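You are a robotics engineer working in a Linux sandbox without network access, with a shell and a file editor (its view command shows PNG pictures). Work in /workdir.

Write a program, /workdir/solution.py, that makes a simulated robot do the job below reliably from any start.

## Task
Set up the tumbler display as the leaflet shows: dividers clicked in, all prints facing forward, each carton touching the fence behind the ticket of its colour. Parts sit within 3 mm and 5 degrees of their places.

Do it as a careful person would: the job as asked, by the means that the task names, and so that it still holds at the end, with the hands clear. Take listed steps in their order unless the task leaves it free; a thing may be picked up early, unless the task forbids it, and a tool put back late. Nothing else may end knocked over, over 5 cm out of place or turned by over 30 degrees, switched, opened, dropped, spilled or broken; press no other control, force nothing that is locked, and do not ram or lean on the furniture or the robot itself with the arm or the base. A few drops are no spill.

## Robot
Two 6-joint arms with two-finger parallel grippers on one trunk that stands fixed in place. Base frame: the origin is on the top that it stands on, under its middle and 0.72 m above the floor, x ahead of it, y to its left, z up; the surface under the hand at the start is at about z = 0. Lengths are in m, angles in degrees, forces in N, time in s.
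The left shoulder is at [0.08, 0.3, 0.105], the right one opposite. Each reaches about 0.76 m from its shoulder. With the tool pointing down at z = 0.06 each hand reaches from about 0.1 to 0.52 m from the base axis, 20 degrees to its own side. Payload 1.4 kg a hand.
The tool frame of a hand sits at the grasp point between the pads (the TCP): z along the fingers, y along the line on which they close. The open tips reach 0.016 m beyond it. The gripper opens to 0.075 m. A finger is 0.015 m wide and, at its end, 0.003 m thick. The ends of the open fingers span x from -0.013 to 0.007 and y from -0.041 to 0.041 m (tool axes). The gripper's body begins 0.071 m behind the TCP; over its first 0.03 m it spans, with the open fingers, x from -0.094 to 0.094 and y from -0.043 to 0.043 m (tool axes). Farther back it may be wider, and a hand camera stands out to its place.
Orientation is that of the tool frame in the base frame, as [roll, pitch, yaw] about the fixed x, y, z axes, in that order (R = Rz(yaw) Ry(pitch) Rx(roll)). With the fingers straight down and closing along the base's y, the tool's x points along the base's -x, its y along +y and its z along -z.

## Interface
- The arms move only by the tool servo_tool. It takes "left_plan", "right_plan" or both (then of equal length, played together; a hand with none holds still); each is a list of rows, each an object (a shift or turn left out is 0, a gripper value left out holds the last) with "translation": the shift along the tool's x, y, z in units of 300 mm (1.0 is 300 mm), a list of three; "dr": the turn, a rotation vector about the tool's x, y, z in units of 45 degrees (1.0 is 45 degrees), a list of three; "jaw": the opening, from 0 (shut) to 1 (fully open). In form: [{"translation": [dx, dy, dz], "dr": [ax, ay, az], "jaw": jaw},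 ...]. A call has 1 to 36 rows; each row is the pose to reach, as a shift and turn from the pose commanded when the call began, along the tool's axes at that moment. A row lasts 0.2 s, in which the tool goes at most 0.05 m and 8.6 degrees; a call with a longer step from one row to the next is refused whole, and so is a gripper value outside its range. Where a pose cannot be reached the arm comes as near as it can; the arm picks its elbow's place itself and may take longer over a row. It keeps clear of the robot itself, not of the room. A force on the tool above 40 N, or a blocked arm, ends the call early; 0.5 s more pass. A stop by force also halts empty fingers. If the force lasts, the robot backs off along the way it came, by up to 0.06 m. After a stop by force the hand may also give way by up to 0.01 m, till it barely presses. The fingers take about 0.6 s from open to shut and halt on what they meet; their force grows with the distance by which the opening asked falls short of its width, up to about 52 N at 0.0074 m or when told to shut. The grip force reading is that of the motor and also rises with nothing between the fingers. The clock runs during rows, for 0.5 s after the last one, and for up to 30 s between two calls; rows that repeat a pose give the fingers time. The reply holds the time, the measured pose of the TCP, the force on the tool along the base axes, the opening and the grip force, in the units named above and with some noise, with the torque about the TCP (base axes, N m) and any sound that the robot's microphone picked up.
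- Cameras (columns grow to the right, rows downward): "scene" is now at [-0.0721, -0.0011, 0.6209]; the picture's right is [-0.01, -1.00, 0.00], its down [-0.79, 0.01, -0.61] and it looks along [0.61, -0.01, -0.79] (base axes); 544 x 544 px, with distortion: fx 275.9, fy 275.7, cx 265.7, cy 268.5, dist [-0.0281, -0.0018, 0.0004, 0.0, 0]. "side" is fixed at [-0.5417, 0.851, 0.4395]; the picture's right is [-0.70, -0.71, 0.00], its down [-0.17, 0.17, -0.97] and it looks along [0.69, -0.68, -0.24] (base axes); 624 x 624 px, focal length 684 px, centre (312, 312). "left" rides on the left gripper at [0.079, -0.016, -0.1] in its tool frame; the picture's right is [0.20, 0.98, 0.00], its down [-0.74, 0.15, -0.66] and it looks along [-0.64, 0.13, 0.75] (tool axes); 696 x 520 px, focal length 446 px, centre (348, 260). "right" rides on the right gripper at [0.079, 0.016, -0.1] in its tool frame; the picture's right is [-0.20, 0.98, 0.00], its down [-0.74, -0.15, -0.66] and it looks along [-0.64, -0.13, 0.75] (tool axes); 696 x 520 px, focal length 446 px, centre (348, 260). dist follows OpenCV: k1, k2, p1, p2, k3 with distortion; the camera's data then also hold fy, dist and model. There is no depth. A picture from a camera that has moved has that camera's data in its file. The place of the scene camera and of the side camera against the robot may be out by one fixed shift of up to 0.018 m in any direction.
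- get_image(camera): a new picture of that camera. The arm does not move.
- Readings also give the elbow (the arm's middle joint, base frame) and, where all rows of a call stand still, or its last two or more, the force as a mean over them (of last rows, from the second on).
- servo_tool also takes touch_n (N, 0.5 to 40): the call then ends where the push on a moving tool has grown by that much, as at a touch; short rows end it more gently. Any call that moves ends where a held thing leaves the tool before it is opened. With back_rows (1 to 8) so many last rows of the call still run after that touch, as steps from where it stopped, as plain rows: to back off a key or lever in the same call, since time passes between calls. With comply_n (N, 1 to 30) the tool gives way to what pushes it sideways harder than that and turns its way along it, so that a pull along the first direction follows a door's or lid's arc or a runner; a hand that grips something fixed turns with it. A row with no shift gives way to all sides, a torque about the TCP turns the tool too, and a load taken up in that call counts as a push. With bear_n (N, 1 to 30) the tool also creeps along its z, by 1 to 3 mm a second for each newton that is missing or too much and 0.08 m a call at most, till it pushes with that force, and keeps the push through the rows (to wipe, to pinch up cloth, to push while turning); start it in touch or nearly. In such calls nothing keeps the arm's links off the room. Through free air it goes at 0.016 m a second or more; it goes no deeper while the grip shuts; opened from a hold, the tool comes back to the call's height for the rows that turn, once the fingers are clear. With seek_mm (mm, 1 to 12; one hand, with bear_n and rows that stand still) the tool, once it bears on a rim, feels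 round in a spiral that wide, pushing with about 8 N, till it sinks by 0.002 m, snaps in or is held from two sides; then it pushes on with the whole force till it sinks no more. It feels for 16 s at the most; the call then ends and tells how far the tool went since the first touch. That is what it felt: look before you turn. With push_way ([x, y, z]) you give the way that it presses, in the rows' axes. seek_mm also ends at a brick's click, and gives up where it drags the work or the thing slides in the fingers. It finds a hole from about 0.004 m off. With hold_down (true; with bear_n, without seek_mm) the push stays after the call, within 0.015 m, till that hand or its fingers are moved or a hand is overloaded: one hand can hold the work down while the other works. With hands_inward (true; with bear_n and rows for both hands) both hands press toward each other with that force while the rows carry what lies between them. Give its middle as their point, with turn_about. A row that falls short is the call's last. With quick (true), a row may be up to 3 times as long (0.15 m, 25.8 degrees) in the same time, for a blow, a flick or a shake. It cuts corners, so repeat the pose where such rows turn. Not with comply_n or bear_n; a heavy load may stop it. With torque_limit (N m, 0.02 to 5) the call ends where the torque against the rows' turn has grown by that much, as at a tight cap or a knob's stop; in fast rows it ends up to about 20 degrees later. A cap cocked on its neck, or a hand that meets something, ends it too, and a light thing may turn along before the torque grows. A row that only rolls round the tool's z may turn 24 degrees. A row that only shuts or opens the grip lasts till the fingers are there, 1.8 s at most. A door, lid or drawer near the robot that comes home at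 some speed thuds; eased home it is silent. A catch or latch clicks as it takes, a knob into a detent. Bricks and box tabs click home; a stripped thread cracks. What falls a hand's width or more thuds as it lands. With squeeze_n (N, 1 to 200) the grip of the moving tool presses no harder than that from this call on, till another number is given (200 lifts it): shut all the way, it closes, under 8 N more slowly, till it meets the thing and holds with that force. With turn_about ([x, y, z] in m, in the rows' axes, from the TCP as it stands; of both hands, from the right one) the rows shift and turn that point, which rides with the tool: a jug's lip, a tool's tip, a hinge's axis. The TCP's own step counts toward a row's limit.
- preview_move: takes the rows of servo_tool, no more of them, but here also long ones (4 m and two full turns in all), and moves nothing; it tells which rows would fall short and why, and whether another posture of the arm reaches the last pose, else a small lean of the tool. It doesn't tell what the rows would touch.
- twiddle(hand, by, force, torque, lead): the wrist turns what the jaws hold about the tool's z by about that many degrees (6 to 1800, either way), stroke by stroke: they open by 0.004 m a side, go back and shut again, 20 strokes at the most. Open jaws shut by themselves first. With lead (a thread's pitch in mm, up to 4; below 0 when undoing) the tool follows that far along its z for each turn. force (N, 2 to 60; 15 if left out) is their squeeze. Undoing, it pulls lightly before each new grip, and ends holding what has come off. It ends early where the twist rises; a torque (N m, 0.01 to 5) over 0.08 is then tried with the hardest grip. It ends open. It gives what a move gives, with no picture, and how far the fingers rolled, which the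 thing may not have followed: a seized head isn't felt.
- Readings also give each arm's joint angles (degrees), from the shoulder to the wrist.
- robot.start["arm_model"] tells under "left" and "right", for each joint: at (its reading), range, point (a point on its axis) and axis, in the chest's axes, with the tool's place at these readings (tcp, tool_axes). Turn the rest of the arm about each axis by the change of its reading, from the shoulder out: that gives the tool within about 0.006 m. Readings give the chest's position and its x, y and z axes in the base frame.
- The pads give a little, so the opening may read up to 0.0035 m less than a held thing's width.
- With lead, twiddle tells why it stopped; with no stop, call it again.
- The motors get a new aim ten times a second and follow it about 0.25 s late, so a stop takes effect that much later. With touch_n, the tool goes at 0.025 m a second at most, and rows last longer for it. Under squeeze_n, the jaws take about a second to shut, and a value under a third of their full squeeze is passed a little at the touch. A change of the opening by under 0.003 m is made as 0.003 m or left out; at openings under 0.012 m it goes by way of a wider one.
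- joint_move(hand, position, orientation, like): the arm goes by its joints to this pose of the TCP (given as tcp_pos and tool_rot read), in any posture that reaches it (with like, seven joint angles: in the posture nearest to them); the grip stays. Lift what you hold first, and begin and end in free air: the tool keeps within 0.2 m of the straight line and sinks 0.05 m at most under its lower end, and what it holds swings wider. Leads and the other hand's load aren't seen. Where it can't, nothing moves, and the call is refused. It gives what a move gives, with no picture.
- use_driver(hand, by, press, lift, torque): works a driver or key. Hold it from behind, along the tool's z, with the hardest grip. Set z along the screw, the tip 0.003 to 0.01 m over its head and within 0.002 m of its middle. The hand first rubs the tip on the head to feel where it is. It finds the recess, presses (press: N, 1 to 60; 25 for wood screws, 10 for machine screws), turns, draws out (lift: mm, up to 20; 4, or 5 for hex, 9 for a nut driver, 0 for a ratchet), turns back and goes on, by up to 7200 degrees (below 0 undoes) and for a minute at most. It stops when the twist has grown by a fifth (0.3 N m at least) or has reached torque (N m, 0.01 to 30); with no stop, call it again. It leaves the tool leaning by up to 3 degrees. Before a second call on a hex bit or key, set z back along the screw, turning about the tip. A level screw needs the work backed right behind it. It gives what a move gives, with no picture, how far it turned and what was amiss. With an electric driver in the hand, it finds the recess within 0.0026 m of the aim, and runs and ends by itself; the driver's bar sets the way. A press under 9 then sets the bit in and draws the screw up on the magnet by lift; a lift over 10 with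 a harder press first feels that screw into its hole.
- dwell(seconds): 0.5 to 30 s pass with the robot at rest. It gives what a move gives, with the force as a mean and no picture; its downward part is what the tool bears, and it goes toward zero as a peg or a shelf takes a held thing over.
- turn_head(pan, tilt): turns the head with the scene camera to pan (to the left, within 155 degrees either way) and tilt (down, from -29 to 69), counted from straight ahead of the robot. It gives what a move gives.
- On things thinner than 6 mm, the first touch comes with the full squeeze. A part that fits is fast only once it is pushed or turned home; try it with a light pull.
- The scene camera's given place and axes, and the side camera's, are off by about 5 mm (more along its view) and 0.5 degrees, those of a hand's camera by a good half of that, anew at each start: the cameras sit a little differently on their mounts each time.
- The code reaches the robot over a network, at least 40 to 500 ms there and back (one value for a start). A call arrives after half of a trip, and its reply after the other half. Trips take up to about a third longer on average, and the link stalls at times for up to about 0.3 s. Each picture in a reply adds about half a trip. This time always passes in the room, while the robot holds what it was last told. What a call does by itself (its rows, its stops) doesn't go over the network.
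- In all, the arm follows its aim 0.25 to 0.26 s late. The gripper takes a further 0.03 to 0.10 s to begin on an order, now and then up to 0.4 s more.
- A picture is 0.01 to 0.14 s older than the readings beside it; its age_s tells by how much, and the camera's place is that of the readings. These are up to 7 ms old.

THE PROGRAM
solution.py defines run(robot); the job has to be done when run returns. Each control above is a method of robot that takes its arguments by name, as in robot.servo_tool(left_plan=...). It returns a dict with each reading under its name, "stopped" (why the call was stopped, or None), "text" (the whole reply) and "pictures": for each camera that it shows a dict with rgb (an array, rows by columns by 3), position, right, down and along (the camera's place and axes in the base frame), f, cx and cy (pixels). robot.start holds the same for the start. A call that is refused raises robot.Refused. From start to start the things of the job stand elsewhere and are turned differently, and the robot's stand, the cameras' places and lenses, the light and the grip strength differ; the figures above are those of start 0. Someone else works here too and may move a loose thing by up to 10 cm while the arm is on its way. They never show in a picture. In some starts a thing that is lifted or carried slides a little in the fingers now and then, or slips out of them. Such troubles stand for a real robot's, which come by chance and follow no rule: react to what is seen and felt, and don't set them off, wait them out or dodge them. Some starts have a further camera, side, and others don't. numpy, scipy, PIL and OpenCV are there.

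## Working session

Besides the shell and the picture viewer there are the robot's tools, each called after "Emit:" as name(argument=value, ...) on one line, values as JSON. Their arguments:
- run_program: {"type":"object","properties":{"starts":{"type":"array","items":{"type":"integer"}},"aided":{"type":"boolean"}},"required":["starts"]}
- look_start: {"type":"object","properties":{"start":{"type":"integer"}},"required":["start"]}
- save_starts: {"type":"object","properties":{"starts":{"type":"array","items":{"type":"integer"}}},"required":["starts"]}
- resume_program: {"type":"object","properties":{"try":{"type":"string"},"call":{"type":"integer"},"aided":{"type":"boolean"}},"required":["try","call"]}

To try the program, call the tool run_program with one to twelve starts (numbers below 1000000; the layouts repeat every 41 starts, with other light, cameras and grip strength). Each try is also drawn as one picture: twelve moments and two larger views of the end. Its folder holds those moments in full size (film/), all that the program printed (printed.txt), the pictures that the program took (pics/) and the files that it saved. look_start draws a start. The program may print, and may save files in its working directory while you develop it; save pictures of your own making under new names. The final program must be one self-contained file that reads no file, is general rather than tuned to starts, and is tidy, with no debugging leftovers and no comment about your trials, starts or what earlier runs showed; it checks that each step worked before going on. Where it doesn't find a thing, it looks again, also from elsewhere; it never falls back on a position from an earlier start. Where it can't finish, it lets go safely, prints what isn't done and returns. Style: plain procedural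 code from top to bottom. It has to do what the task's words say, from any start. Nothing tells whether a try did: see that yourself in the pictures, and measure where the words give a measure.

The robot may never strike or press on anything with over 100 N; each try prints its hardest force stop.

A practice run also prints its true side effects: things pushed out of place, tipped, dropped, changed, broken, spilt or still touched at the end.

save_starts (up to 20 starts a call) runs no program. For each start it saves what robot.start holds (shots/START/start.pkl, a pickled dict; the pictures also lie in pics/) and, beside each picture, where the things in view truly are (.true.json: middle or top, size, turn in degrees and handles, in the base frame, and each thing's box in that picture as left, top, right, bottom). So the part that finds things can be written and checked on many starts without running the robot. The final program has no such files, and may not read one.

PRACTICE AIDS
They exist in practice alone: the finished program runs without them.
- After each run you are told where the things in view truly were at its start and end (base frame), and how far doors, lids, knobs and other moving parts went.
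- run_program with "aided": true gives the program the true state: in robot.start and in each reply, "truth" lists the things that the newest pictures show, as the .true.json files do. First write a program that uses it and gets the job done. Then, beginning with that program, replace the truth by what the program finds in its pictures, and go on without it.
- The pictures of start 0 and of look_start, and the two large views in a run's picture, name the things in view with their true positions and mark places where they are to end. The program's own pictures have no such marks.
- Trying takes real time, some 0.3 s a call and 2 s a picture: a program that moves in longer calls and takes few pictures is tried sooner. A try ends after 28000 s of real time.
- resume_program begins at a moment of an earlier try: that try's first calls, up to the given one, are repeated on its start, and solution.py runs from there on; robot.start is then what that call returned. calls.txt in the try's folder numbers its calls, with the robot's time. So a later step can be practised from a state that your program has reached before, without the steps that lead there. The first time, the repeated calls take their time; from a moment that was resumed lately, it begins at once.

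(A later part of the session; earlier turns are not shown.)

```bash
cd /workdir; cat src/d_belief.py; cat src/m_steps.py
```

```text
# ---------------------------------------------------------------- what is known of the room
# A Kalman filter holds the errors of the arms' joints and the poses of the cameras and the things.
# Each thing rides on another ('on'): on the table (None), a rack, the deck or a hand.

THINGS = {}
ARMS = {}
WORLD = {'robot': None, 'errors': np.zeros((0, 0)), 'unknown': [], 'stuck': []}
JOINT_ERRORS = np.array([0.8, 0.7, 1.2, 1.6, 1.4, 2.6]) * DEG
JOINT_DRIFT = np.array([0.2, 0.2, 0.25, 0.35, 0.35, 0.35]) * DEG
TOOL_DRIFT = 3.5 * MM
# Usual doubts, in mm along and degrees about the three axes.
IN_HAND = (1.0, 0.3, 1.0, 0.3, 1.0, 0.3)
SLID = (8, 0.3, 10, 0.5, 7, 0.5)
SWUNG = (12, 0.3, 12, 0.5, 25, 0.5)
ON_TABLE = (2, 2, 0, 0, 0, 1.5)
IN_SLOT = (0.5, 0.5, 0.5, 2.5, 0.5, 0.3)
# Mass (kg) and its middle for the links, by the frame that they ride in; how far each joint bends for a N m.
MASSES = {1: (1.5, (0, 0, 0.13)), 2: (1.0, (-0.02, 0, 0.13)), 3: (0.45, (-0.04, 0, 0.04)), 5: (0.9, (0, 0, 0.05))}
FLEX = np.array([0.05, 0.06, 0.2, 0.3, 0.5, 0.5]) * DEG


def new_slot():
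    WORLD['errors'] = np.pad(WORLD['errors'], (0, 6))
    return slice(len(WORLD['errors']) - 6, len(WORLD['errors']))


def doubt(name, sizes):
    """Adds to the uncertainty of a thing: mm along and degrees about its own axes; on the table, the base frame's."""
    thing = THINGS[name]
    A = np.kron(np.eye(2), thing['at'][:3, :3].T) if thing['on'] is None else np.eye(6)
    WORLD['errors'][thing['slot'], thing['slot']] += A @ np.diag((np.array(sizes) * np.repeat([MM, DEG], 3)) ** 2) @ A.T


def set_thing(name, on, at, sizes, **more):
    """Puts a thing at a pose on another, with this uncertainty."""
    if name not in THINGS:
        THINGS[name] = {'slot': new_slot(), 'shape': None, 'kind': None}
    THINGS[name].update(on=on, at=at, **more)
    WORLD['errors'][THINGS[name]['slot']] = WORLD['errors'][:, THINGS[name]['slot']] = 0
    doubt(name, sizes)


def displace(name, v, sizes):
    """Allows for a thing having been moved by about v, along and about its own axes."""
    THINGS[name]['at'] = THINGS[name]['at'] @ nudge(v)
    doubt(name, sizes)


def sag(hand, q):
    """How far the joints bend, unseen by their motors, under the arm's weight."""
    frames, J = joint_frames(hand, q), jacobian(hand, q)
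    torque = np.zeros(np.shape(q))
    for k, (mass, middle) in MASSES.items():
        lever = carry(frames[k], np.array([middle])) - frames[6][..., None, :3, 3]
        rise = J[..., 2, :] + J[..., 3, :] * lever[..., 1] - J[..., 4, :] * lever[..., 0]
        torque -= 9.81 * mass * rise * (np.arange(6) <= k)
    return FLEX * torque


def true_angles(hand):
    return ARMS[hand]['q'] + ARMS[hand]['bias'] + sag(hand, ARMS[hand]['q'])


def motor_angles(hand, q):
    return q - ARMS[hand]['bias'] - sag(hand, q)


def pose_of(name):
    if name is None:
        return np.eye(4)
    if name in HANDS:
        return fk(name, true_angles(name))
    return pose_of(THINGS[name]['on']) @ THINGS[name]['at']


def outward(T):
    """Turns small shifts and turns in the frame T into those of the outer frame."""
    R = T[:3, :3]
    return np.block([[R, np.cross(T[:3, 3], R.T).T], [np.zeros((3, 3)), R]])


def errors_of(name):
    """How each error in the filter shifts and turns a thing, in the base frame."""
    if name is None:
        return np.zeros((6, len(WORLD['errors'])))
    if name in HANDS:
        A = errors_of(None)
        A[:, ARMS[name]['slot']] = outward(shift(*pose_of(name)[:3, 3])) @ jacobian(name, true_angles(name))
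        return A
    A = errors_of(THINGS[name]['on'])
    A[:, THINGS[name]['slot']] = outward(pose_of(name))
    return A


def boxes_of(names):
    return [box(pose_of(name), *part) for name in names if THINGS[name]['shape']
            for part in THINGS[name]['shape']['blocks']]


def riders_of(name):
    return [part for part, thing in THINGS.items() if thing['on'] == name and thing['kind']]


def slid(name, sizes):
    """Allows for a held part having moved between the pads, by mm and degrees along the tool's axes."""
    A, slot = outward(inv(THINGS[name]['at'])), THINGS[name]['slot']
    WORLD['errors'][slot, slot] += A @ np.diag((np.array(sizes) * np.repeat([MM, DEG], 3)) ** 2) @ A.T


def locate(view, name, widely=True):
    """Looks for a thing in a view, near where it should be, and learns from it. Tells whether it is there.
    A held part counts as having slid if it fits clearly better that way."""
    camera, here = view['camera'], pose_of(name)
    T = inv(pose_of(camera)) @ here
    A = outward(inv(here)) @ (errors_of(name) - errors_of(camera))
    boxes = [(to_box @ here, half) for to_box, half in boxes_of(THINGS)]
    model = joined([(THINGS[name]['shape'], np.eye(4))]
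                   + [(THINGS[part]['shape'], THINGS[part]['at']) for part in riders_of(name) if name != 'deck'])
    fits = []
    for sliding in (False, True):
        P = WORLD['errors'].copy()
        spread = np.linalg.cholesky(A @ P @ A.T + np.diag(np.repeat([0.05 * MM, 0.03 * DEG], 3) ** 2))
        if widely:
            z, info, share, seen = fit(view, model, T, spread, boxes)
        else:
            z, info, share, seen = refine(view, model, T, spread, np.zeros(6), boxes)
        score = share - (0.003 + 0.35 / (seen + 8)) * z @ z - sliding * (0.04 + 7 / (seen + 1))
        fits.append((score, P, spread, z, info, share, seen))
        if sliding or THINGS[name]['on'] not in HANDS or not THINGS[name]['kind'] or fits[0][0] > 0.88:
            break
        slid(name, SLID)
    _, P, spread, z, info, share, seen = max(fits, key=lambda f: f[0])
    found = (share - 0.45) * seen ** 0.5 >= 1.6 and seen >= 18 and z @ z < 40
    WORLD['errors'] = fits[0][1]
    DEV.located(view, name + '~' * (P is not fits[0][1]), model, T, T @ nudge(spread @ z), boxes, share, seen, z, found)  #D
    if found:
        gain = P @ A.T @ inv(spread).T
        for _ in range(2):
            left = twist(inv(T) @ (T @ nudge(spread @ z))) - twist(inv(T) @ inv(pose_of(camera)) @ pose_of(name))
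            change = gain @ np.linalg.solve(spread, left)
            for thing in THINGS.values():
                thing['at'] = thing['at'] @ nudge(change[thing['slot']])
            for arm in ARMS.values():
                arm['bias'] = arm['bias'] + change[arm['slot']]
        WORLD['errors'] = P - gain @ (np.eye(6) - inv(info)) @ gain.T
    return found


def take_view(eye):
    """A picture from the scene camera or from a hand's. The joints' errors drift as an arm moves."""
    view = make_view(WORLD['robot'].get_image(camera=eye)['pictures'][eye])
    view['camera'], view['bare'] = eye + ' camera', view['free'].copy()
    if eye in HANDS:
        ARMS[eye]['q'] = angles_near(eye, view['T'] @ inv(camera_mount(eye)), ARMS[eye]['q'])
        mask_fingers(view, THINGS[view['camera']]['at'], ARMS[eye]['width'])
    else:
        THINGS['head']['at'] = view['T']
    for hand, arm in ARMS.items():
        moved = norm(arm['q'] - arm['seen']) / DEG
        J = jacobian(hand, arm['q'])
        shifts = np.linalg.solve(J.T @ J + 1e-4 * np.eye(6), J[:3].T)
        spread = np.c_[np.diag(JOINT_DRIFT), shifts * TOOL_DRIFT * min(1, moved / 30)]
        WORLD['errors'][arm['slot'], arm['slot']] += spread @ spread.T * (0.15 * (moved > 0.2) + min(1, moved / 30))
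        arm['seen'] = arm['q']
        if hand != eye:
            centres, radii = arm_balls(hand, true_angles(hand), hand_balls(hand, arm['width']))
            mask_balls(view, carry(inv(pose_of(view['camera'])), centres), radii)
    return view

# ---------------------------------------------------------------- the steps


def held():
    """The hands that hold a part, each with that part."""
    return [(hand, name) for hand in HANDS for name in riders_of(hand)]


def ease_of_held(hand, name, places):
    """How easily a held part gets to each of these places with the grip that the hand has on it."""
    kind, grasp = THINGS[name]['kind'], (inv(THINGS[name]['at'])[None], 0, ARMS[hand]['away'][None])
    if pinched(name):
        return ease_to_pinch(hand, name, places @ grasp[0]) * has_room(name, places)
    tools = setting(kind, places[:, None], grasp)
    return ease(hand, tools, HANDLING[kind]['loose'], obstacles(), PRESS.get(kind))[:, 0]


def set_in(hand, name, base, goal, depth):
    set_thing('place', base, goal, [0] * 6, depth=depth)
    THINGS[name].update(home=goal, nudges=0)
    park(other(hand))
    {'carton': shelve, 'ticket': insert_ticket}.get(THINGS[name]['kind'], insert)(hand, name)


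def in_rack(hand, name):
    """The rack of a held plate, its place there and the depth of that slot; None if the hand can't bring it there."""
    for rack in [rack for rack, slots in RACKS.items() if name in slots]:
        places = RACKS[rack][name] @ turn(2, [0, np.pi])
        eases = ease_of_held(hand, name, pose_of(rack) @ places)
        if eases.max() > 0:
            return rack, places[eases.argmax()], SHAPES[rack]['blocks'][0][0][2] * MM - places[0, 2, 3]
    return None


def lay_down(hand, name):
    """Puts a held part on a free spot of the table; on its side, if it can't be stood there."""
    look_at_held(hand, name)
    places = free_places(name)
    if ease_of_held(hand, name, places).max() <= 0:
        places = np.concatenate([places, on_a_side(name, places)])
    set_down(hand, name, places[ease_of_held(hand, name, places).argmax()])


def put_back(hand, name):
    """Puts a held part back: a plate in its rack if the hand gets there, else on the table."""
    DEV.say('PUT BACK', name)  #D
    if in_rack(hand, name):
        set_in(hand, name, *in_rack(hand, name))
    else:
        lay_down(hand, name)


def fetch(kind, x):
    """Takes a part for a step. A carton that no grasp brings straight to its place is turned on the table first."""
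    goals, aside = homes(kind, x), []
    for turns in range(6):
        for name in parts_for(kind, x) * 3 * (kind == 'carton'):
            if not face_front(name):
                inspect(name, nearer_first(pose_of(name)[:3, 3]), FACE_ON)
                face_front(name)
        plans = {name: best_grasp(name, pose_of('deck') @ goals) for name in parts_for(kind, x)}
        name = max(plans, key=lambda name: plans[name][0] + 9 * (THINGS[name]['on'] == 'deck'))
        score, hand, chosen, _ = plans[name]
        if kind != 'carton' or in_lane(name) or score > 0.5 or turns == 5:
            break
        spot, better = free_spot(name, pose_of('deck') @ goals[0])
        if better > score + 0.2:
            move_carton(name, spot)
        elif score > -1 or not make_room(name, 0.16, aside):
            break
    DEV.say('PLAN', name, x, score, hand, f(GRASPS[kind][0][chosen]))  #D
    if score < -1:
        raise Trouble(f'no hand can bring the {name} to its place')
    park(other(hand))
    take(hand, name, chosen)


def check_table():
    """Looks whether the loose things still stand where they were, and finds them again if they don't."""
    view = take_view('scene')
    for name in ['deck', 'leaflet stand'] + CARTONS:
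        if name in THINGS and THINGS[name]['on'] is None and not locate(view, name):
            THINGS[name]['lost'] |= visible(view, carry(pose_of(name), marks_of(name, np.eye(4))[0][1])).mean() > 0.5
    survey()


def do_step(steps):
    """Does the first of these steps of the leaflet."""
    kind, x = steps[0]
    goals = homes(kind, x)
    check_table()
    for hand, name in held():
        if pinched(name):
            pass_on(hand, name)
    for name in filter(lies, parts_for(kind, x)):
        if kind in PINCHES and not held():
            pick_up(name, pose_of('deck') @ goals)
    for hand, name in held():
        if kind == 'carton':
            face_front(name)
        THINGS[name]['retries'] += 1
        awkward = THINGS[name]['retries'] > 2 or ease_of_held(hand, name, pose_of('deck') @ goals).max() <= 0
        if name not in parts_for(kind, x) or awkward and (name in CARTONS or in_rack(hand, name)):
            put_back(hand, name)
    for name in parts_for(kind, x):
        if kind == 'ticket' and THINGS[name]['on'] == 'deck':
            straighten(name)
            return THINGS[name].update(done=steps[0])
    if not held():
        for name in filter(lies, CARTONS):
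            stand_up(name)
        if kind == 'ticket' and len(riders_of('ticket rack')) == 3 and not read_tickets():
            for name in riders_of('ticket rack') + ['ticket rack']:
                del THINGS[name]
            raise Trouble('the tickets are not where they seemed to be')
        arrange(steps)
        fetch(kind, x)
    hand, name = held()[0]
    goal = goals[ease_of_held(hand, name, pose_of('deck') @ goals).argmax()]
    set_in(hand, name, 'deck', goal, HANDLING[kind]['depth'])
    THINGS[name].update(done=steps[0], home=goals[0])
    DEV.say('DONE', name, f(offset(name)))  #D


def review(*kinds):
    """Looks over the parts of these kinds, and stands upright what leans. Gives the steps to be done again."""
    check_table()
    for kind in kinds:
        names = [name for name, thing in THINGS.items() if thing['kind'] == kind and thing.get('done')]
        for name in names if kind in NUDGES else ():
            straighten(name)
        wrong = [name for name in names if kind not in NUDGES and not check_seat(name)]
        DEV.say('REVIEW', kind, wrong)  #D
        if wrong:
            return [THINGS[name].pop('done') for name in wrong]
    return []


def get_clear(hand):
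    """Takes a hand away from its work and parks it. It keeps what it holds, but for a carton in its lane."""
    arm = ARMS[hand]
    with suppress(*troubles()):
        for name in riders_of(hand):
            rise = 0.018 - pose_of(name)[2, 3] if in_lane(name) else max(0.005, 0.06 - pose_of(name)[2, 3])
            glide(hand, [shift(z=rise) @ pose_of(hand)])
            if in_lane(name):
                set_thing(name, 'deck', inv(pose_of('deck')) @ pose_of(name), (3, 5, 3, 3, 3, 3))
        if not riders_of(hand) and arm['away'] is not None:
            let_go(hand, min(OPENING, arm['width'] + 0.015))
    with suppress(*troubles()):
        park(hand)


def back_in_seat(name):
    """Looks whether a lost plate is in the slot where it last was. An empty slot has its edges, but not its paint."""
    (base, seat), fell, looks = THINGS[name]['seat'], THINGS[name]['at'], []
    for hand in nearer_first(pose_of(base)[:3, 3]) * 3:
        if not riders_of(hand) and looks.count(False) < 2:
            park(other(hand))
            set_thing(name, base, seat, IN_SLOT)
            watching = watch(hand, name, base, facing=FACE_ON)
            set_thing(name, None, pose_of(name), ON_TABLE)
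            if watching and look([hand], base):
                set_thing(name, base, seat, IN_SLOT)
                looks.append(shows_face(take_view(hand), name) and name in look([hand], name))
                DEV.say('  in seat', name, hand, looks)  #D
                if sum(looks) == 2:
                    return THINGS[name].update(lost=False)
    set_thing(name, None, fell, ON_TABLE)
    for hand in HANDS:
        park(hand)


def recover():
    """Gets the hands clear after something went wrong, and finds again what is lost."""
    WORLD['unknown'] = []
    for hand in sorted(HANDS, key=lambda hand: ARMS[hand]['away'] is not None):
        get_clear(hand)
    for _, name in held():
        THINGS[name]['lost'] = False
        slid(name, SLID)
    for name, thing in list(THINGS.items()):
        if thing.get('lost') and thing['on'] is None and thing.get('seat'):
            back_in_seat(name)
    check_table()
    for name in [name for name, thing in THINGS.items() if thing.get('lost') and name not in missing()]:
        thing, hands = THINGS[name], nearer_first(pose_of(name)[:3, 3])
        doubt(name, (3, 1, 5, 5, 3, 1))
        thing['lost'] = not (inspect(name, hands) or inspect(name, hands[::-1]))
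        if thing['lost'] and thing['on'] and thing['kind'] in TELLING and not thing.get('done'):
            set_thing(name, None, pose_of(name), ON_TABLE, seat=(thing['on'], thing['at']))
        if thing['lost'] and thing['on'] is None:
            lose(name)


def persist(action, *arguments):
    """Does something, and after trouble tries it again."""
    for attempt in range(8):
        try:
            if attempt:
                recover()
            return action(*arguments)
        except troubles() as trouble:
            print('Trouble:', trouble)
            last = trouble
    raise Trouble(last)
```

```bash
cd /workdir; cat src/g_grasps.py; cat src/b_shapes.py
```

```text
# ---------------------------------------------------------------- choosing grasps

# The steps of the leaflet: each part with its place along the deck, in mm.
LANES = {'yellow': -66, 'pink': 0, 'blue': 66}
STEPS = ([('header', 0)] + [('divider', x) for x in (-99, -33, 33, 99)] + [('fence', 0)]
         + [(kind, x) for kind in ('carton', 'ticket') for x in LANES.values()])
# For each kind of thing, in m and degrees: the opening to come with and to let go with, how far the hand stands
# back, how far it lifts, the length of the foot, its depth in the deck, the tilt and lean to go in with and how
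# deep, by how many mm and degrees it may seem off its place in the end, and the opening to pinch its edges.
HANDLING = {
    'header': dict(opening=0.03, loose=0.016, back=0.06, lift=0.027, foot=0.21, depth=0.031, tilt=4.5, lean=5,
                   deep=0.006, within=(3, 3, 4, 5, 2, 3)),
    'divider': dict(opening=0.022, loose=0.014, back=0.045, lift=0.035, foot=0.08, depth=0.01, tilt=6, lean=7,
                    deep=0.006, within=(4, 4, 5, 7, 5, 5), wide=0.072),
    'fence': dict(opening=0.022, loose=0.012, back=0.04, lift=0.035, foot=0.21, depth=0.011, tilt=5, lean=5,
                  deep=0.006, within=(3, 3, 4, 9, 2, 3), wide=0.052),
    'ticket': dict(opening=0.02, loose=0.012, back=0.035, lift=0.035, foot=0.048, depth=0.011, tilt=7, lean=17,
                   deep=0.003, within=(3, 3, 4, 9, 5, 5), wide=0.062),
    'carton': dict(opening=0.075, loose=0.07, back=0.06, lift=0.03, foot=0.056, depth=0.0, tilt=9, lean=2.5,
                   within=(4.5, 2.4, 3, 5, 5, 4.5)),
    'deck': dict(opening=0.036, loose=0.03, back=0.04, lift=0.0)}
PRESS = {'divider': 26}
NARROW = 0.009


def homes(kind, x):
    """The place of a part on the deck; a plain part may go in either way round."""
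    y = {'header': 72, 'divider': 8, 'fence': -52, 'ticket': -75, 'carton': -22.5}[kind]
    rim = 38 if kind == 'header' else 18
    turns = {'divider': [90, -90], 'fence': [0, 180]}.get(kind, [0])
    return place(x * MM, y * MM, np.array(turns) * DEG, rim * MM - HANDLING[kind]['depth'])


def parts_for(kind, x):
    """The parts that are still to be set and would do for a step."""
    return [name for name, thing in THINGS.items() if thing['kind'] == kind and not thing.get('done')
            and LANES.get(thing.get('colour'), x) == x]


def grasp_set(kind):
    """Poses of the tool on a thing, how much each is disliked, and the way back from it in the tool's axes.
    The deck is held by its ridge. The hand comes to the header's sides and to a ticket's corners from aside."""
    tilts = np.arange(-60, 61, 7.5)
    if kind == 'header':
        spots = [(x, 160, a) for x in np.linspace(-75, 75, 5) for a in tilts]
        spots += [(k * 80, z, k * a) for k in (-1, 1) for z in (65, 80, 100, 130, 160) for a in np.arange(25, 101, 10)]
    else:
        xs, zs = {'divider': (np.arange(-24, 25, 12), [38]), 'fence': (np.arange(-82.5, 83, 16.5), [34]),
                  'carton': ([0], [107, 92]), 'ticket': ([-6, 0, 6], [37]),
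                  'deck': (np.arange(-90, 91, 30), [38])}[kind]
        spots = [(x, z - 6 * abs(np.sin(a * DEG)) * (kind != 'deck'), a) for x in xs for z in zs for a in tilts]
        spots += [(k * 24, 35, k * a) for k in (-1, 1) for a in (30, 35, 40) if kind == 'ticket']
        spots += [(0, 70, k * 90) for k in (-1, 1) if kind == 'carton']
    faces = np.arange(0, 360, 90 if kind == 'carton' else 180) * DEG
    poses = np.array([shift(y=RIDGE[1][1] * MM * (kind == 'deck')) @ turn(2, face) @ shift(x * MM, 0, z * MM)
                      @ turn(1, np.pi + a * DEG) for x, z, a in spots for face in faces])
    best = {'header': 35, 'fence': 45}.get(kind, 0)
    dislike = [abs(abs(x) - best) / SIZE[kind][0] + (a / 70) ** 2 * (0.2 if kind == 'header' else 1)
               for x, _, a in spots]
    body = hand_balls('right', 0)[FINGERS:] * (1, 0, 1, 1)
    free = gap(carry(poses, body[:, :3]), body[:, 3], [box(np.eye(4), SIZE[kind])]) > 0.003
    away = np.tile([0, 0, -HANDLING[kind]['back']], (len(poses), 1))
    aside = np.abs(poses[:, 0, 3]) > {'header': 0.078, 'ticket': 0.02}.get(kind, 1)
    away[aside] = poses[aside, 0, :3] * np.sign(poses[aside, :1, 3]) * (HANDLING[kind]['back'] - 0.005)
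    deep = (kind == 'carton') & (poses[:, 2, 3] < 0.095)
    away[deep, 2] -= 0.012
    dislike = np.repeat(dislike, len(faces)) + 0.55 * aside * (kind == 'ticket') - 0.3 * deep
    return poses[free], dislike[free], shift(*away[free].T)


GRASPS = {kind: grasp_set(kind) for kind in HANDLING}


def entering(kind, end, side, at, tilt=1.0, lean=1.0):
    """The pose of a part against its place. It tilts to one end and leans to one side, so that one corner of its
    foot is the lowest; that corner is this far from where it is to end."""
    how = HANDLING[kind]
    corner = shift(end * how['foot'] / 2)
    return (corner @ shift(*at) @ turn(0, -side * lean * how['lean'] * DEG)
            @ turn(1, end * tilt * how['tilt'] * DEG) @ inv(corner))


# A ticket goes in leaning forward, for the hand has no room before the cartons. Then the opened
# fingers stand it up, so that it drops home: they are where they would hold it in this pose.
TICKET_GUIDE = shift(0, -0.0025, 0.04) @ turn(0, 22 * DEG) @ shift(z=-0.03)
# The poses of the tool from which it nudges a plate upright, how much each is disliked, and the opening to come with.
FENCE_SPOTS = [(x, a, face) for x in np.linspace(-0.099, 0.099, 13) for a in (-0.5, -0.25, 0, 0.25, 0.5)
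               for face in (0, np.pi)]
NUDGES = {'ticket': (TICKET_GUIDE @ GRASPS['ticket'][0], GRASPS['ticket'][1], 0.02),
          'fence': (np.array([shift(x, -0.009, 0.028) @ turn(0, 33 * DEG) @ turn(2, face) @ shift(z=0.007 * abs(a))
                              @ turn(1, np.pi + a) @ shift(z=-0.016) for x, a, face in FENCE_SPOTS]),
                    np.array([3 * abs(x) + a * a for x, a, _ in FENCE_SPOTS]), 0)}


def taking(kind, T):
    """The poses that the tool passes to take a thing at T, for each grasp."""
    G = T @ GRASPS[kind][0]
    return np.stack([G, G @ GRASPS[kind][2], shift(z=HANDLING[kind]['lift']) @ G])


def setting(kind, T, grasps=None):
    """The poses that the tool passes to set a part into its place T, for each grasp."""
    if kind == 'carton':
        above = shift(z=0.06) @ T @ entering(kind, 1, 1, (0.003, 0.008, 0), lean=0)
    else:
        above = T @ entering(kind, 1, -1, (0, 0, 0.03 + HANDLING[kind]['depth']), 0, kind == 'ticket')
    seated, (G, _, away) = T @ TICKET_GUIDE if kind == 'ticket' else T, grasps or GRASPS[kind]
    return np.stack([seated @ G, seated @ G @ away, above @ G])


def ease(hand, poses, opening, boxes, press=0, leeway=0):
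    """How easily the arm takes all poses along the first axis, and presses down in the first with a force:
    from 0 (just) to 1; below 0 it can't. In the later ones, where the hand stands back or lifts, the tool may lean."""
    q = ik(hand, poses)
    q[1, ..., 3] -= np.clip(q[1, ..., 3] - 75 * DEG, 0, 8 * DEG)
    q[2:, ..., 3] -= np.clip(q[2:, ..., 3] - 83 * DEG, 0, 4 * DEG)
    score = np.minimum((slack(q - ARMS[hand]['bias']).min(0) - 1) / 20, 1)
    some = score > 0
    if press and some.any():
        aim = q[0, some] - press * jacobian(hand, q[0, some])[:, 2] / STIFFNESS
        room = clearance(hand, aim, hand_balls(hand, 0)[FINGERS:], ROOM[1:], False) / 0.015
        score[some] = np.minimum(score[some], np.minimum(slack(aim - ARMS[hand]['bias']) / 10 + 0.2, room))
    if boxes and some.any():
        balls = hand_balls(hand, opening)
        body = clearance(hand, q[:, some], balls[FINGERS:], boxes, False, leeway) / 0.015
        fingers = (gap(carry(poses[:, some], balls[:FINGERS, :3]), balls[:FINGERS, 3], boxes) + 0.002) / 0.005
        score[some] = np.minimum(score[some], np.minimum(body, fingers).min(0))
    return score


def off_base(hand, tools, opening):
    """How far the fingers at these poses, as the motors read them, are from the zone kept free round the base."""
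    balls = hand_balls(hand, opening)[:FINGERS]
    centres = carry(fk(hand, motor_angles(hand, ik(hand, tools))), balls[:, :3]) - BASE[hand]
    return (norm(centres[..., :2], axis=-1) - balls[:, 3]).min(-1) - 0.061


def ease_to_take(hand, kind, T, boxes):
    """How easily a hand takes a thing at T, for each grasp. For a ticket, it may come close to the arm's own base."""
    poses = taking(kind, T)
    if kind != 'ticket':
        return ease(hand, poses, HANDLING[kind]['opening'], boxes)
    room = off_base(hand, poses[0], NARROW) + 0.008 * (np.abs(GRASPS[kind][0][:, 0, 3]) > 0.02)
    return np.minimum(ease(hand, poses, HANDLING[kind]['opening'], boxes, leeway=0.008), room / 0.02)


def grasp_scores(name, sources, places):
    """For each hand, each pair of a source and a place, and each grasp: how well it brings a part there."""
    kind = THINGS[name]['kind']
    boxes, how = obstacles(name), HANDLING[kind]
    both = np.array([np.minimum(ease_to_take(hand, kind, sources[:, None], boxes),
                                ease(hand, setting(kind, places[:, None]), how['loose'], boxes, PRESS.get(kind)))
                     for hand in HANDS])
    tried = THINGS[name].setdefault('tried', np.zeros((2, 1, both.shape[-1])))
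    return np.where(both > 0, np.sqrt(np.abs(both)) - 0.5 * GRASPS[kind][1] - tried, -np.inf)


def best_grasp(name, places):
    """The score, hand, grasp and place with which a part gets most easily to one of these places (base frame)."""
    scores = grasp_scores(name, pose_of(name)[None], places)
    hand, k, grasp = np.unravel_index(scores.argmax(), scores.shape)
    return scores.max(), HANDS[hand], grasp, k

# ---------------------------------------------------------------- shapes of the things
# In mm, in a frame at the middle of a thing's foot: x along it, z up, its front toward -y.

SIZE = {'deck': (250, 172, 18), 'header': (210, 4, 190), 'divider': (108, 4, 56), 'fence': (210, 3, 36),
        'ticket': (48, 3, 38), 'carton': (56, 56, 125)}
RIDGE = ((224, 12, 38), (0, 72, 0))
# Slots in the deck: middle, length along x and y, and height of the rim.
DECK_SLOTS = ([(0, 72, 211.4, 5.2, 38), (0, -52, 211.6, 4.2, 18)]
              + [(x, 8, 5.2, 81.2, 18) for x in (-99, -33, 33, 99)] + [(x, -75, 49.3, 4.2, 18) for x in (-66, 0, 66)])


def ring(x, y, length, width, z):
    corners = [(x + a * length / 2, y + b * width / 2, z) for a, b in ((-1, -1), (1, -1), (1, 1), (-1, 1))]
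    return [(corners[i - 1], corners[i]) for i in range(4)]


def box_edges(size, at=(0, 0, 0)):
    low, high = ring(at[0], at[1], *size[:2], at[2]), ring(at[0], at[1], *size[:2], at[2] + size[2])
    return low + high + [(a[0], b[0]) for a, b in zip(low, high)]


def shape(edges, blocks, step=4, darks=()):
    """Points along the edges with their directions, and the solid blocks.
    A dark edge has a dark hollow to its left, seen from above."""
    points, ways, dark = [], [], []
    for k, (a, b) in enumerate(np.array(list(edges) + list(darks), float)):
        n = max(1, int(norm(b - a) / step))
        points += [a + (b - a) * (i + 0.5) / n for i in range(n)]
        ways += [(b - a) / norm(b - a)] * n
        dark += [k >= len(edges)] * n
    return {'points': np.array(points) * MM, 'ways': np.array(ways), 'dark': np.array(dark), 'blocks': blocks}


def plate(size, radius=0, tab=None):
    """An upright plate with round upper corners, which may stand on a tab (length, height)."""
    length, thick, height = size
    foot, low = tab or (length, 0)
    half = [(0, 0), (foot / 2, 0), (foot / 2, low), (length / 2, low)]
    half += [(length / 2 - radius * (1 - np.cos(a)), height - radius * (1 - np.sin(a)))
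             for a in np.arange(4) * 30 * DEG]
    half.append((0, height))
    lines = [(a, b) for a, b in zip(half, half[1:]) if a != b]
    edges = [((k * a[0], y, a[1]), (k * b[0], y, b[1]))
             for a, b in lines for k in (-1, 1) for y in (-thick / 2, thick / 2)]
    corners = {half[1], half[3], half[-2]} - ({half[-2]} if radius else set())
    edges += [((k * x, -thick / 2, z), (k * x, thick / 2, z)) for x, z in corners for k in (-1, 1)]
    blocks = [((min(foot, length - 2 * radius), thick, height), (0, 0, 0)),
              ((length, thick, height - low - radius), (0, 0, low))]
    return shape(edges, blocks[:2 if radius else 1], 2 + length / 100)


def joined(parts):
    """One shape for several, each at its pose."""
    return {'points': np.vstack([carry(T, part['points']) for part, T in parts]),
            'ways': np.vstack([part['ways'] @ T[:3, :3].T for part, T in parts]),
            'dark': np.concatenate([part['dark'] for part, _ in parts])}


def block(size, at=(0, 0, 0)):
    return shape(box_edges(size, at), [(size, at)], 3)


SHAPES = {
    'deck': shape(box_edges(SIZE['deck']) + box_edges((224, 12, 20), (0, 72, 18)) + [((-125, -64, 18), (125, -64, 18))],
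                  [(SIZE['deck'], (0, 0, 0)), RIDGE], 5, sum((ring(*slot) for slot in DECK_SLOTS), [])),
    'header': plate(SIZE['header']),
    'divider': plate(SIZE['divider'], 11.5, (80, 10)),
    'fence': plate(SIZE['fence'], 5),
    'ticket': plate(SIZE['ticket']),
    'carton': block(SIZE['carton']),
    'header rack': block((227, 71, 21), (0, -22.5, 0)),
    'divider rack': block((100, 150, 15.5)),
    'ticket rack': block((192, 26, 15)),
    'leaflet stand': shape([((-210, 0, 0), (210, 0, 0))], []),
    'leaflet': block((420, 3, 306)),
    'spot': shape(ring(0, 0, 200, 200, 20) + ring(0, 0, 70, 70, 20), []),
}

# Room to stay out of: the brackets at the racks' ends, and what may stand behind the header's rack and the leaflet.
KEEP_OUT = {'header rack': [((271, 24, 11), (0, -22.5, 0)), ((700, 400, 150), (-100, 320, 0))],
            'divider rack': [((24, 194, 11), (0, 0, 0))], 'ticket rack': [((236, 22, 11), (0, 0, 0))],
            'leaflet': [((420, 250, 306), (0, 125, 0))]}
LEAFLET_LEAN = turn(0, -30 * DEG)
# A thing that has fallen on its back, against the point under its middle.
LYING = {kind: shift(0, -height / 2 * MM, thick / 2 * MM) @ turn(0, -90 * DEG)
         for kind, (_, thick, height) in SIZE.items()}
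# The parts that stand in each rack, with the places of their slots.
RACKS = {'header rack': {'header': shift(z=0.005), 'fence': shift(0, -0.046, 0.005)},
         'divider rack': {f'divider {k + 1}': shift(0, 0.04 * k - 0.06, 0.006) for k in range(4)},
         'ticket rack': {f'ticket {k + 1}': shift(0.062 * (k - 1), 0, 0.005) for k in range(3)},
         'leaflet stand': {'leaflet': LEAFLET_LEAN}}
```

```bash
cd /workdir; grep -n "approach(\|wary\|travel(" src/*.py; cat src/i_cartons.py; sed -n 95,191p src/a_geometry.py
```

```text
src/e_motion.py:223:def travel(hand, goal, opening=None, wary=False):
src/e_motion.py:225:    If wary, it stops short of a goal where the room is tight. Tells whether it went all the way."""
src/e_motion.py:233:        count = np.flatnonzero(gaps > 0.028).max(initial=0) + 1 if wary and gaps[-1] < 0.018 else len(way)
src/e_motion.py:254:        travel(hand, PARKED[hand])
src/f_looking.py:76:        travel(hand, q, OPENING)
src/f_looking.py:80:def approach(hand, goal, name, opening=None):
src/f_looking.py:83:    if not travel(hand, reach(hand, goal), opening, wary=True):
src/f_looking.py:85:        travel(hand, reach(hand, pose_of(name) @ at), opening)
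src/h_parts.py:37:    approach(hand, upright(name) @ grasp @ away, name, opening)
src/h_parts.py:176:    approach(hand, tool_for(name, pose_for((-end * inset, -side * 0.003, rim + 0.03))), 'place')
src/h_parts.py:319:    approach(hand, pose_of('place') @ shift(z=0.03) @ guide, name, opening)
src/i_cartons.py:44:    travel(hand, reach(hand, shift(z=0.04) @ spot @ inv(THINGS[name]['at'])))
src/i_cartons.py:111:    approach(hand, tool_for(name, pose_for((0.011, 0.008, 0.075), lean=0)), 'place')
src/k_fallen.py:77:    approach(hand, shift(z=0.04) @ pose_of(name) @ grasp, name, opening)
src/k_fallen.py:141:    travel(hand, SHOWING[hand])
src/k_fallen.py:221:    approach(hand, shift(z=0.04) @ tool_for(name, np.eye(4)), 'place')

# ---------------------------------------------------------------- the cartons


def free_places(name):
    """Poses for a carton on the bare table, clear of all else."""
    places = place(RANDOM.uniform(0.15, 0.48, 3000), RANDOM.uniform(-0.6, 0.6, 3000),
                   RANDOM.uniform(-np.pi, np.pi, 3000))
    places = places[gap(carry(places, spots([0], [0], (10, 120))), 0.04, obstacles(name)[1:]) > 0.035]
    view, round_it = take_view('scene'), carry(places, spots((-55, 0, 55), (-55, 0, 55), [1]))
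    seen = visible(view, round_it.reshape(-1, 3)).reshape(-1, 9)
    bare = pixel(painted(view, ['table', 'wood']), project(view, carry(inv(pose_of(view['camera'])), round_it)))
    return places[(seen & ~bare).sum(1) < 2][:250]


def free_spot(name, goal):
    """A pose on the table to which a hand can bring a carton: one from which a hand can take it on to its goal,
    or without a goal, one that is out of the deck's way. Also gives the score of the worse of those grasps."""
    places = free_places(name)
    first = grasp_scores(name, pose_of(name)[None], places).max((0, 2))
    second = first if goal is None else np.maximum(grasp_scores(name, places, goal[None]).max((0, 2)), -3)
    far = norm(places[:, :2, 3] - pose_of('deck')[:2, 3], axis=1)
    k = (first + second + (8 * np.minimum(far, 0.45) if goal is None else -far)).argmax()
    return places[k], min(first[k], second[k])


def on_a_side(name, places):
    """Poses for a part that lies at these places, on one side or another."""
    return places @ LYING[kind_of(name)] @ turn(2, np.arange(len(places)) * (90 if name in CARTONS else 180) * DEG)


def look_at_held(hand, name):
    """Looks how a part sits in the fingers, ever more widely. Tells by how much it has swung there."""
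    before = THINGS[name]['at']
    for sizes in (IN_HAND, SWUNG, SWUNG):
        slid(name, sizes)
        if look([hand, 'scene'], name):
            break
    return norm(twist(inv(before) @ THINGS[name]['at'])[3:])


def set_down(hand, name, spot):
    """Puts a held carton on a spot of the table."""
    travel(hand, reach(hand, shift(z=0.04) @ spot @ inv(THINGS[name]['at'])))
    if look_at_held(hand, name) > 12 * DEG:
        raise Trouble(f'the {name} has swung in the fingers')
    if glide(hand, [shift(z=z) @ spot @ inv(THINGS[name]['at']) for z in (0.03, 0.004, -0.004)], 0.004):
        raise Trouble(f'the hand met something with the {name}')
    DEV.say('  set', f(inv(spot) @ pose_of(name)), ARMS[hand]['force'])  #D
    glide(hand, [pose_of(hand)])
    set_thing(name, None, shift(*(pose_of(name) - spot)[:2, 3]) @ spot, (4, 4, 0.1, 0, 0, 3))
    let_go(hand, HANDLING['carton']['loose'])
    if not look([hand, 'scene'], name):
        lose(name)


def move_carton(name, spot):
    _, hand, grasp, _ = best_grasp(name, spot[None])
    DEV.say('TURN', name, hand, f(spot))  #D
    park(other(hand))
    take(hand, name, grasp)
    set_down(hand, name, spot)


def make_room(name, within, aside):
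    """Moves the nearest carton that can be moved away from a thing, but for those set aside before.
    Tells whether there was one."""
    far = {carton: norm(pose_of(carton)[:2, 3] - pose_of(name)[:2, 3]) for carton in CARTONS}
    for carton in sorted(CARTONS, key=far.get):
        if THINGS[carton]['on'] is None and 0 < far[carton] < within and carton not in aside and not lies(carton):
            spot, score = free_spot(carton, None)
            if score > -1:
                aside.append(carton)
                move_carton(carton, spot)
                return True
    return False


def stand_up(name):
    """Stands a fallen carton on its foot again. Where no grasp does that, it is first turned as it lies."""
    vote, aside = 0, []
    for hand in nearer_first(pose_of(name)[:3, 3]) * 2:
        if abs(vote) < 0.5 and inspect(name, [hand]):
            vote += read_ends(take_view(hand), name)
            DEV.say('  ends', name, vote)  #D
    if not vote:
        lose(name)
    if vote < 0:
        set_thing(name, None, upended(name), ON_TABLE, votes=np.zeros(4))
    for _ in range(5):
        spot, score = free_spot(name, None)
        if score > -0.2:
            return move_carton(name, spot)
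        places = free_places(name)
        lying = on_a_side(name, places)
        scores = np.minimum(grasp_scores(name, pose_of(name)[None], lying).max((0, 2)),
                            grasp_scores(name, lying, places[::-1]).max((0, 2)))
        if score > -1 and (aside or scores.max() < score + 0.2):
            return move_carton(name, spot)
        if scores.max() > -1:
            aside.append(name)
            move_carton(name, lying[scores.argmax()])
        elif not make_room(name, 0.2, aside):
            break
    raise Trouble(f'no hand can stand the {name} up')


def find_lane(hand, name):
    """Brings a held carton over its lane and lowers it between the dividers, one edge first."""
    pose_for = partial(entering, 'carton', 1, 1)
    approach(hand, tool_for(name, pose_for((0.011, 0.008, 0.075), lean=0)), 'place')
    eyes = observe(hand, name)
    measure(eyes, name)
    if THINGS[name]['votes'].argmax():
        raise Trouble(f'the {name} faces the wrong way')
    rim = 0.046
    for x in (-0.003, -0.006, 0, -0.009):
        glide(hand, [tool_for(name, pose_for((x, 0.008, z), lean=0)) for z in (0.062, 0.056)], 0.005)
        measure(eyes, name)
        settle(hand, tool_for(name, pose_for((x, 0.008, rim + 0.006), lean=0)), pose_of('place')[:3, 3] + (0, 0, 0.052))
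        put(hand, name, [(pose_for((x, 0.008, rim + z), tilt, 0), (0, 0, 0)) for x, z, tilt in
                         ((x, 0.006, 1), (x, -0.0045, 1), (0.004, -0.0055, 1), (0.004, -0.007, 0), (0.001, -0.008, 0))])
        level = partial(pose_for, tilt=0, lean=0)
        at, rests = feel(hand, name, 0, level, np.array([0.001, 0.008, rim]), (0, 0, -1), -0.03, 2)
        if not rests:
            glide(hand, [tool_for(name, pose_for((0, 0.008, z), 0)) for z in (0.027, 0.007)], 0.005)
            return eyes
        rim = np.clip(at[2], 0.039, 0.05)
    raise Trouble(f'the {name} does not find its lane')


def push_up(hand, name, x):
    """Feels for the deck under a held carton and then for the fence before it.
    One that is held by its sides would swing in the fingers, so it goes only just as far as the fence."""
    pose_for, at = partial(entering, 'carton', 0, 1, tilt=0), np.array([x, 0.008, 0.007])
    swings = abs(THINGS[name]['at'][1, 0]) > 0.5
    settle(hand, tool_for(name, pose_for(at)), pose_of('place')[:3, 3])
    at[2] = feel(hand, name, 0, pose_for, at, (0, 0, -1), 0.006, 1.4)[0][2] + 0.001
    at[1] = feel(hand, name, 0, pose_for, at, (0, -1, 0), 0.0018 if swings else 0.008, 2)[0][1]
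    if swings:
        stages = [(0.001, 1, 0, 0.3), (0.002, 1, 0, 0.7)]
    else:
        stages = [(0.001, 1, 1, 0.5), (0.002, 0, 0.5, 1), (0.002, 0, 0, 1)]
    stages = [(pose_for(at - (0, 0, z), lean=lean), (0, -force, -down)) for z, lean, force, down in stages]
    put(hand, name, stages, step=0.002)
    DEV.say('  pushed', f(offset(name)))  #D
    DEV.check(name)  #D


def shelve(hand, name):
    """Stands a held carton in the middle of its lane and slides it up to the fence, foot first."""
    eyes, x = observe(hand, name) if in_lane(name) else find_lane(hand, name), 0
    THINGS['fence']['nudges'] = 0
    if measure(eyes, name)[2] > 0.022:
        raise Trouble(f'the {name} does not go down in its lane')
    for _ in range(4):
        push_up(hand, name, x)
        miss = measure(eyes, name)[0]
        if abs(miss) < 0.001:
            break
        x = np.clip(x - 0.5 * miss, -0.0015, 0.0015)
    THINGS[name]['seatings'] = THINGS[name].get('seatings', 0) + 1
    release(hand, name, 0.0013 + 0.0005 * THINGS[name]['seatings'])

    frames.append(frames[-1] @ shift(z=WRIST) @ turn(0, q[4]))
    frames.append(frames[-1] @ turn(2, q[5]))
    return frames + [frames[-1] @ shift(*TOOL)]


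def fk(hand, q):
    return joint_frames(hand, q)[6]


def ik(hand, T):
    """Joint angles for tool poses. A pose out of reach gives an elbow beyond its limit."""
    R = T[..., :3, :3]
    w = T[..., :3, 3] - R @ TOOL - BASE[hand]
    pan = np.arctan2(w[..., 1], w[..., 0])
    M = turn(2, -pan)[..., :3, :3] @ R
    pitch = np.arctan2(M[..., 0, 2], M[..., 2, 2]) % (2 * np.pi)
    r = np.hypot(w[..., 0], w[..., 1]) - SHOULDER - WRIST * np.sin(pitch)
    z = w[..., 2] - WRIST * np.cos(pitch)
    elbow = np.arccos(np.clip((r * r + z * z - UPPER ** 2 - FORE ** 2) / (2 * UPPER * FORE), -1, 1))
    lift = np.arctan2(r, z) - np.arctan2(FORE * np.sin(elbow), UPPER + FORE * np.cos(elbow))
    return np.stack([pan, lift, elbow + BEND, pitch - lift - elbow - BEND,
                     -np.arcsin(np.clip(M[..., 1, 2], -1, 1)), np.arctan2(M[..., 1, 0], M[..., 1, 1])], -1)


def jacobian(hand, q):
    """Shift and turn of the tool, along the base axes, for a turn of each joint."""
    frames = joint_frames(hand, q)
    axes = np.stack([F[..., :3, k] for F, k in zip(frames, (2, 1, 1, 1, 0, 2))], -2)
    levers = frames[6][..., None, :3, 3] - np.stack([F[..., :3, 3] for F in frames[:6]], -2)
    return np.swapaxes(np.concatenate([np.cross(axes, levers), axes], -1), -1, -2)


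def angles_near(hand, T, q):
    """The joint angles for the tool pose T that lie next to q."""
    weight = np.repeat([1, 0.1], 3)
    for _ in range(2):
        now = fk(hand, q)
        miss = np.r_[T[:3, 3] - now[:3, 3], twist(T @ inv(now))[3:]] * weight
        J = jacobian(hand, q) * weight[:, None]
        q = q + np.linalg.solve(J.T @ J + 1e-5 * np.eye(6), J.T @ miss)
    return q


def slack(q):
    """Degrees that are left to the nearest joint limit."""
    return np.minimum(q - LOW, HIGH - q).min(-1) / DEG


def camera_mount(hand):
    s = SIDE[hand]
    R = [[-0.2029 * s, -0.7386, -0.6429], [0.9792, -0.153 * s, -0.1332 * s], [0, -0.6565, 0.7543]]
    return pose(R, (0.0787, 0.01625 * s, -0.1))


# Balls (x, y, z, radius in mm) that cover the links, by the frame that they ride in.
LINK_BALLS = {1: [(0, 0, 70, 48), (0, 0, 130, 48), (0, 0, 190, 48), (0, 0, 264, 62)],
              2: [(-40, 0, 50, 50), (-32, 0, 105, 40), (-22, 0, 155, 40), (-11, 0, 205, 40), (0, 0, 252, 48)],
              3: [(-50, 0, 74, 38), (-72, 0, 74, 36), (-45, 0, 30, 30)]}
FINGER_BALLS = [(1, 0, 11, 5), (1, 1, 0, 6), (-8, 1, 0, 5), (0, 2, -15, 8), (-16, 2, -15, 8), (-27, 1, -16, 5),
                (-3, 6, -32, 11), (-27, 6, -32, 11), (-40, 2, -31, 6),
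                (-6, 11, -52, 14), (-30, 11, -52, 14), (-48, 11, -55, 14)]
FINGERS = 2 * len(FINGER_BALLS)


def hand_balls(hand, width):
    s = SIDE[hand]
    balls = [(x, k * (y + width / 2 / MM), z, r) for x, y, z, r in FINGER_BALLS for k in (-1, 1)]
    balls += [(x, y, -81, 21) for x in (-11, -44, -77) for y in (-28, 0, 28)]
    balls += [(-85, y, -80, 12) for y in (-35, -12, 12, 35)] + [(-44, 0, z, 32) for z in (-115, -145, -175, -195)]
    balls += [(88, 18 * s, -113, 21), (58, 14 * s, -117, 12), (34, 10 * s, -119, 12), (8, 6 * s, -120, 12)]
    return np.array(balls) * MM


def arm_balls(hand, q, at_tool):
    """Centres and radii of the balls of a whole arm, with the given ones at its tool."""
    frames = joint_frames(hand, q)
    parts = [(frames[k], np.array(b) * MM) for k, b in LINK_BALLS.items()] + [(frames[6], at_tool)]
    return np.concatenate([carry(T, b[:, :3]) for T, b in parts], -2), np.concatenate([b[:, 3] for _, b in parts])


def box(T, size, at=(0, 0, 0)):
    """A box of a size in mm that stands on the point `at` (mm) of the frame T."""
    half = np.array(size) * MM / 2
    return inv(T @ shift(*np.array(at) * MM) @ shift(z=half[2])), half


def gap(centres, radii, boxes):
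    """The least distance between each set of balls and the boxes."""
    points = np.ascontiguousarray(centres.reshape(-1, 3).T, np.float32)
    least = np.ones(points.shape[1], np.float32)
    for to_box, half in boxes:
        to_box = to_box.astype(np.float32)
        d = np.abs(to_box[:3, :3] @ points + to_box[:3, 3:]) - half[:, None].astype(np.float32)
        out = np.maximum(d, 0)
        least = np.minimum(least, np.sqrt((out * out).sum(0)) + np.minimum(d.max(0), 0))
    return (least.reshape(centres.shape[:-1]) - radii).min(-1)
```

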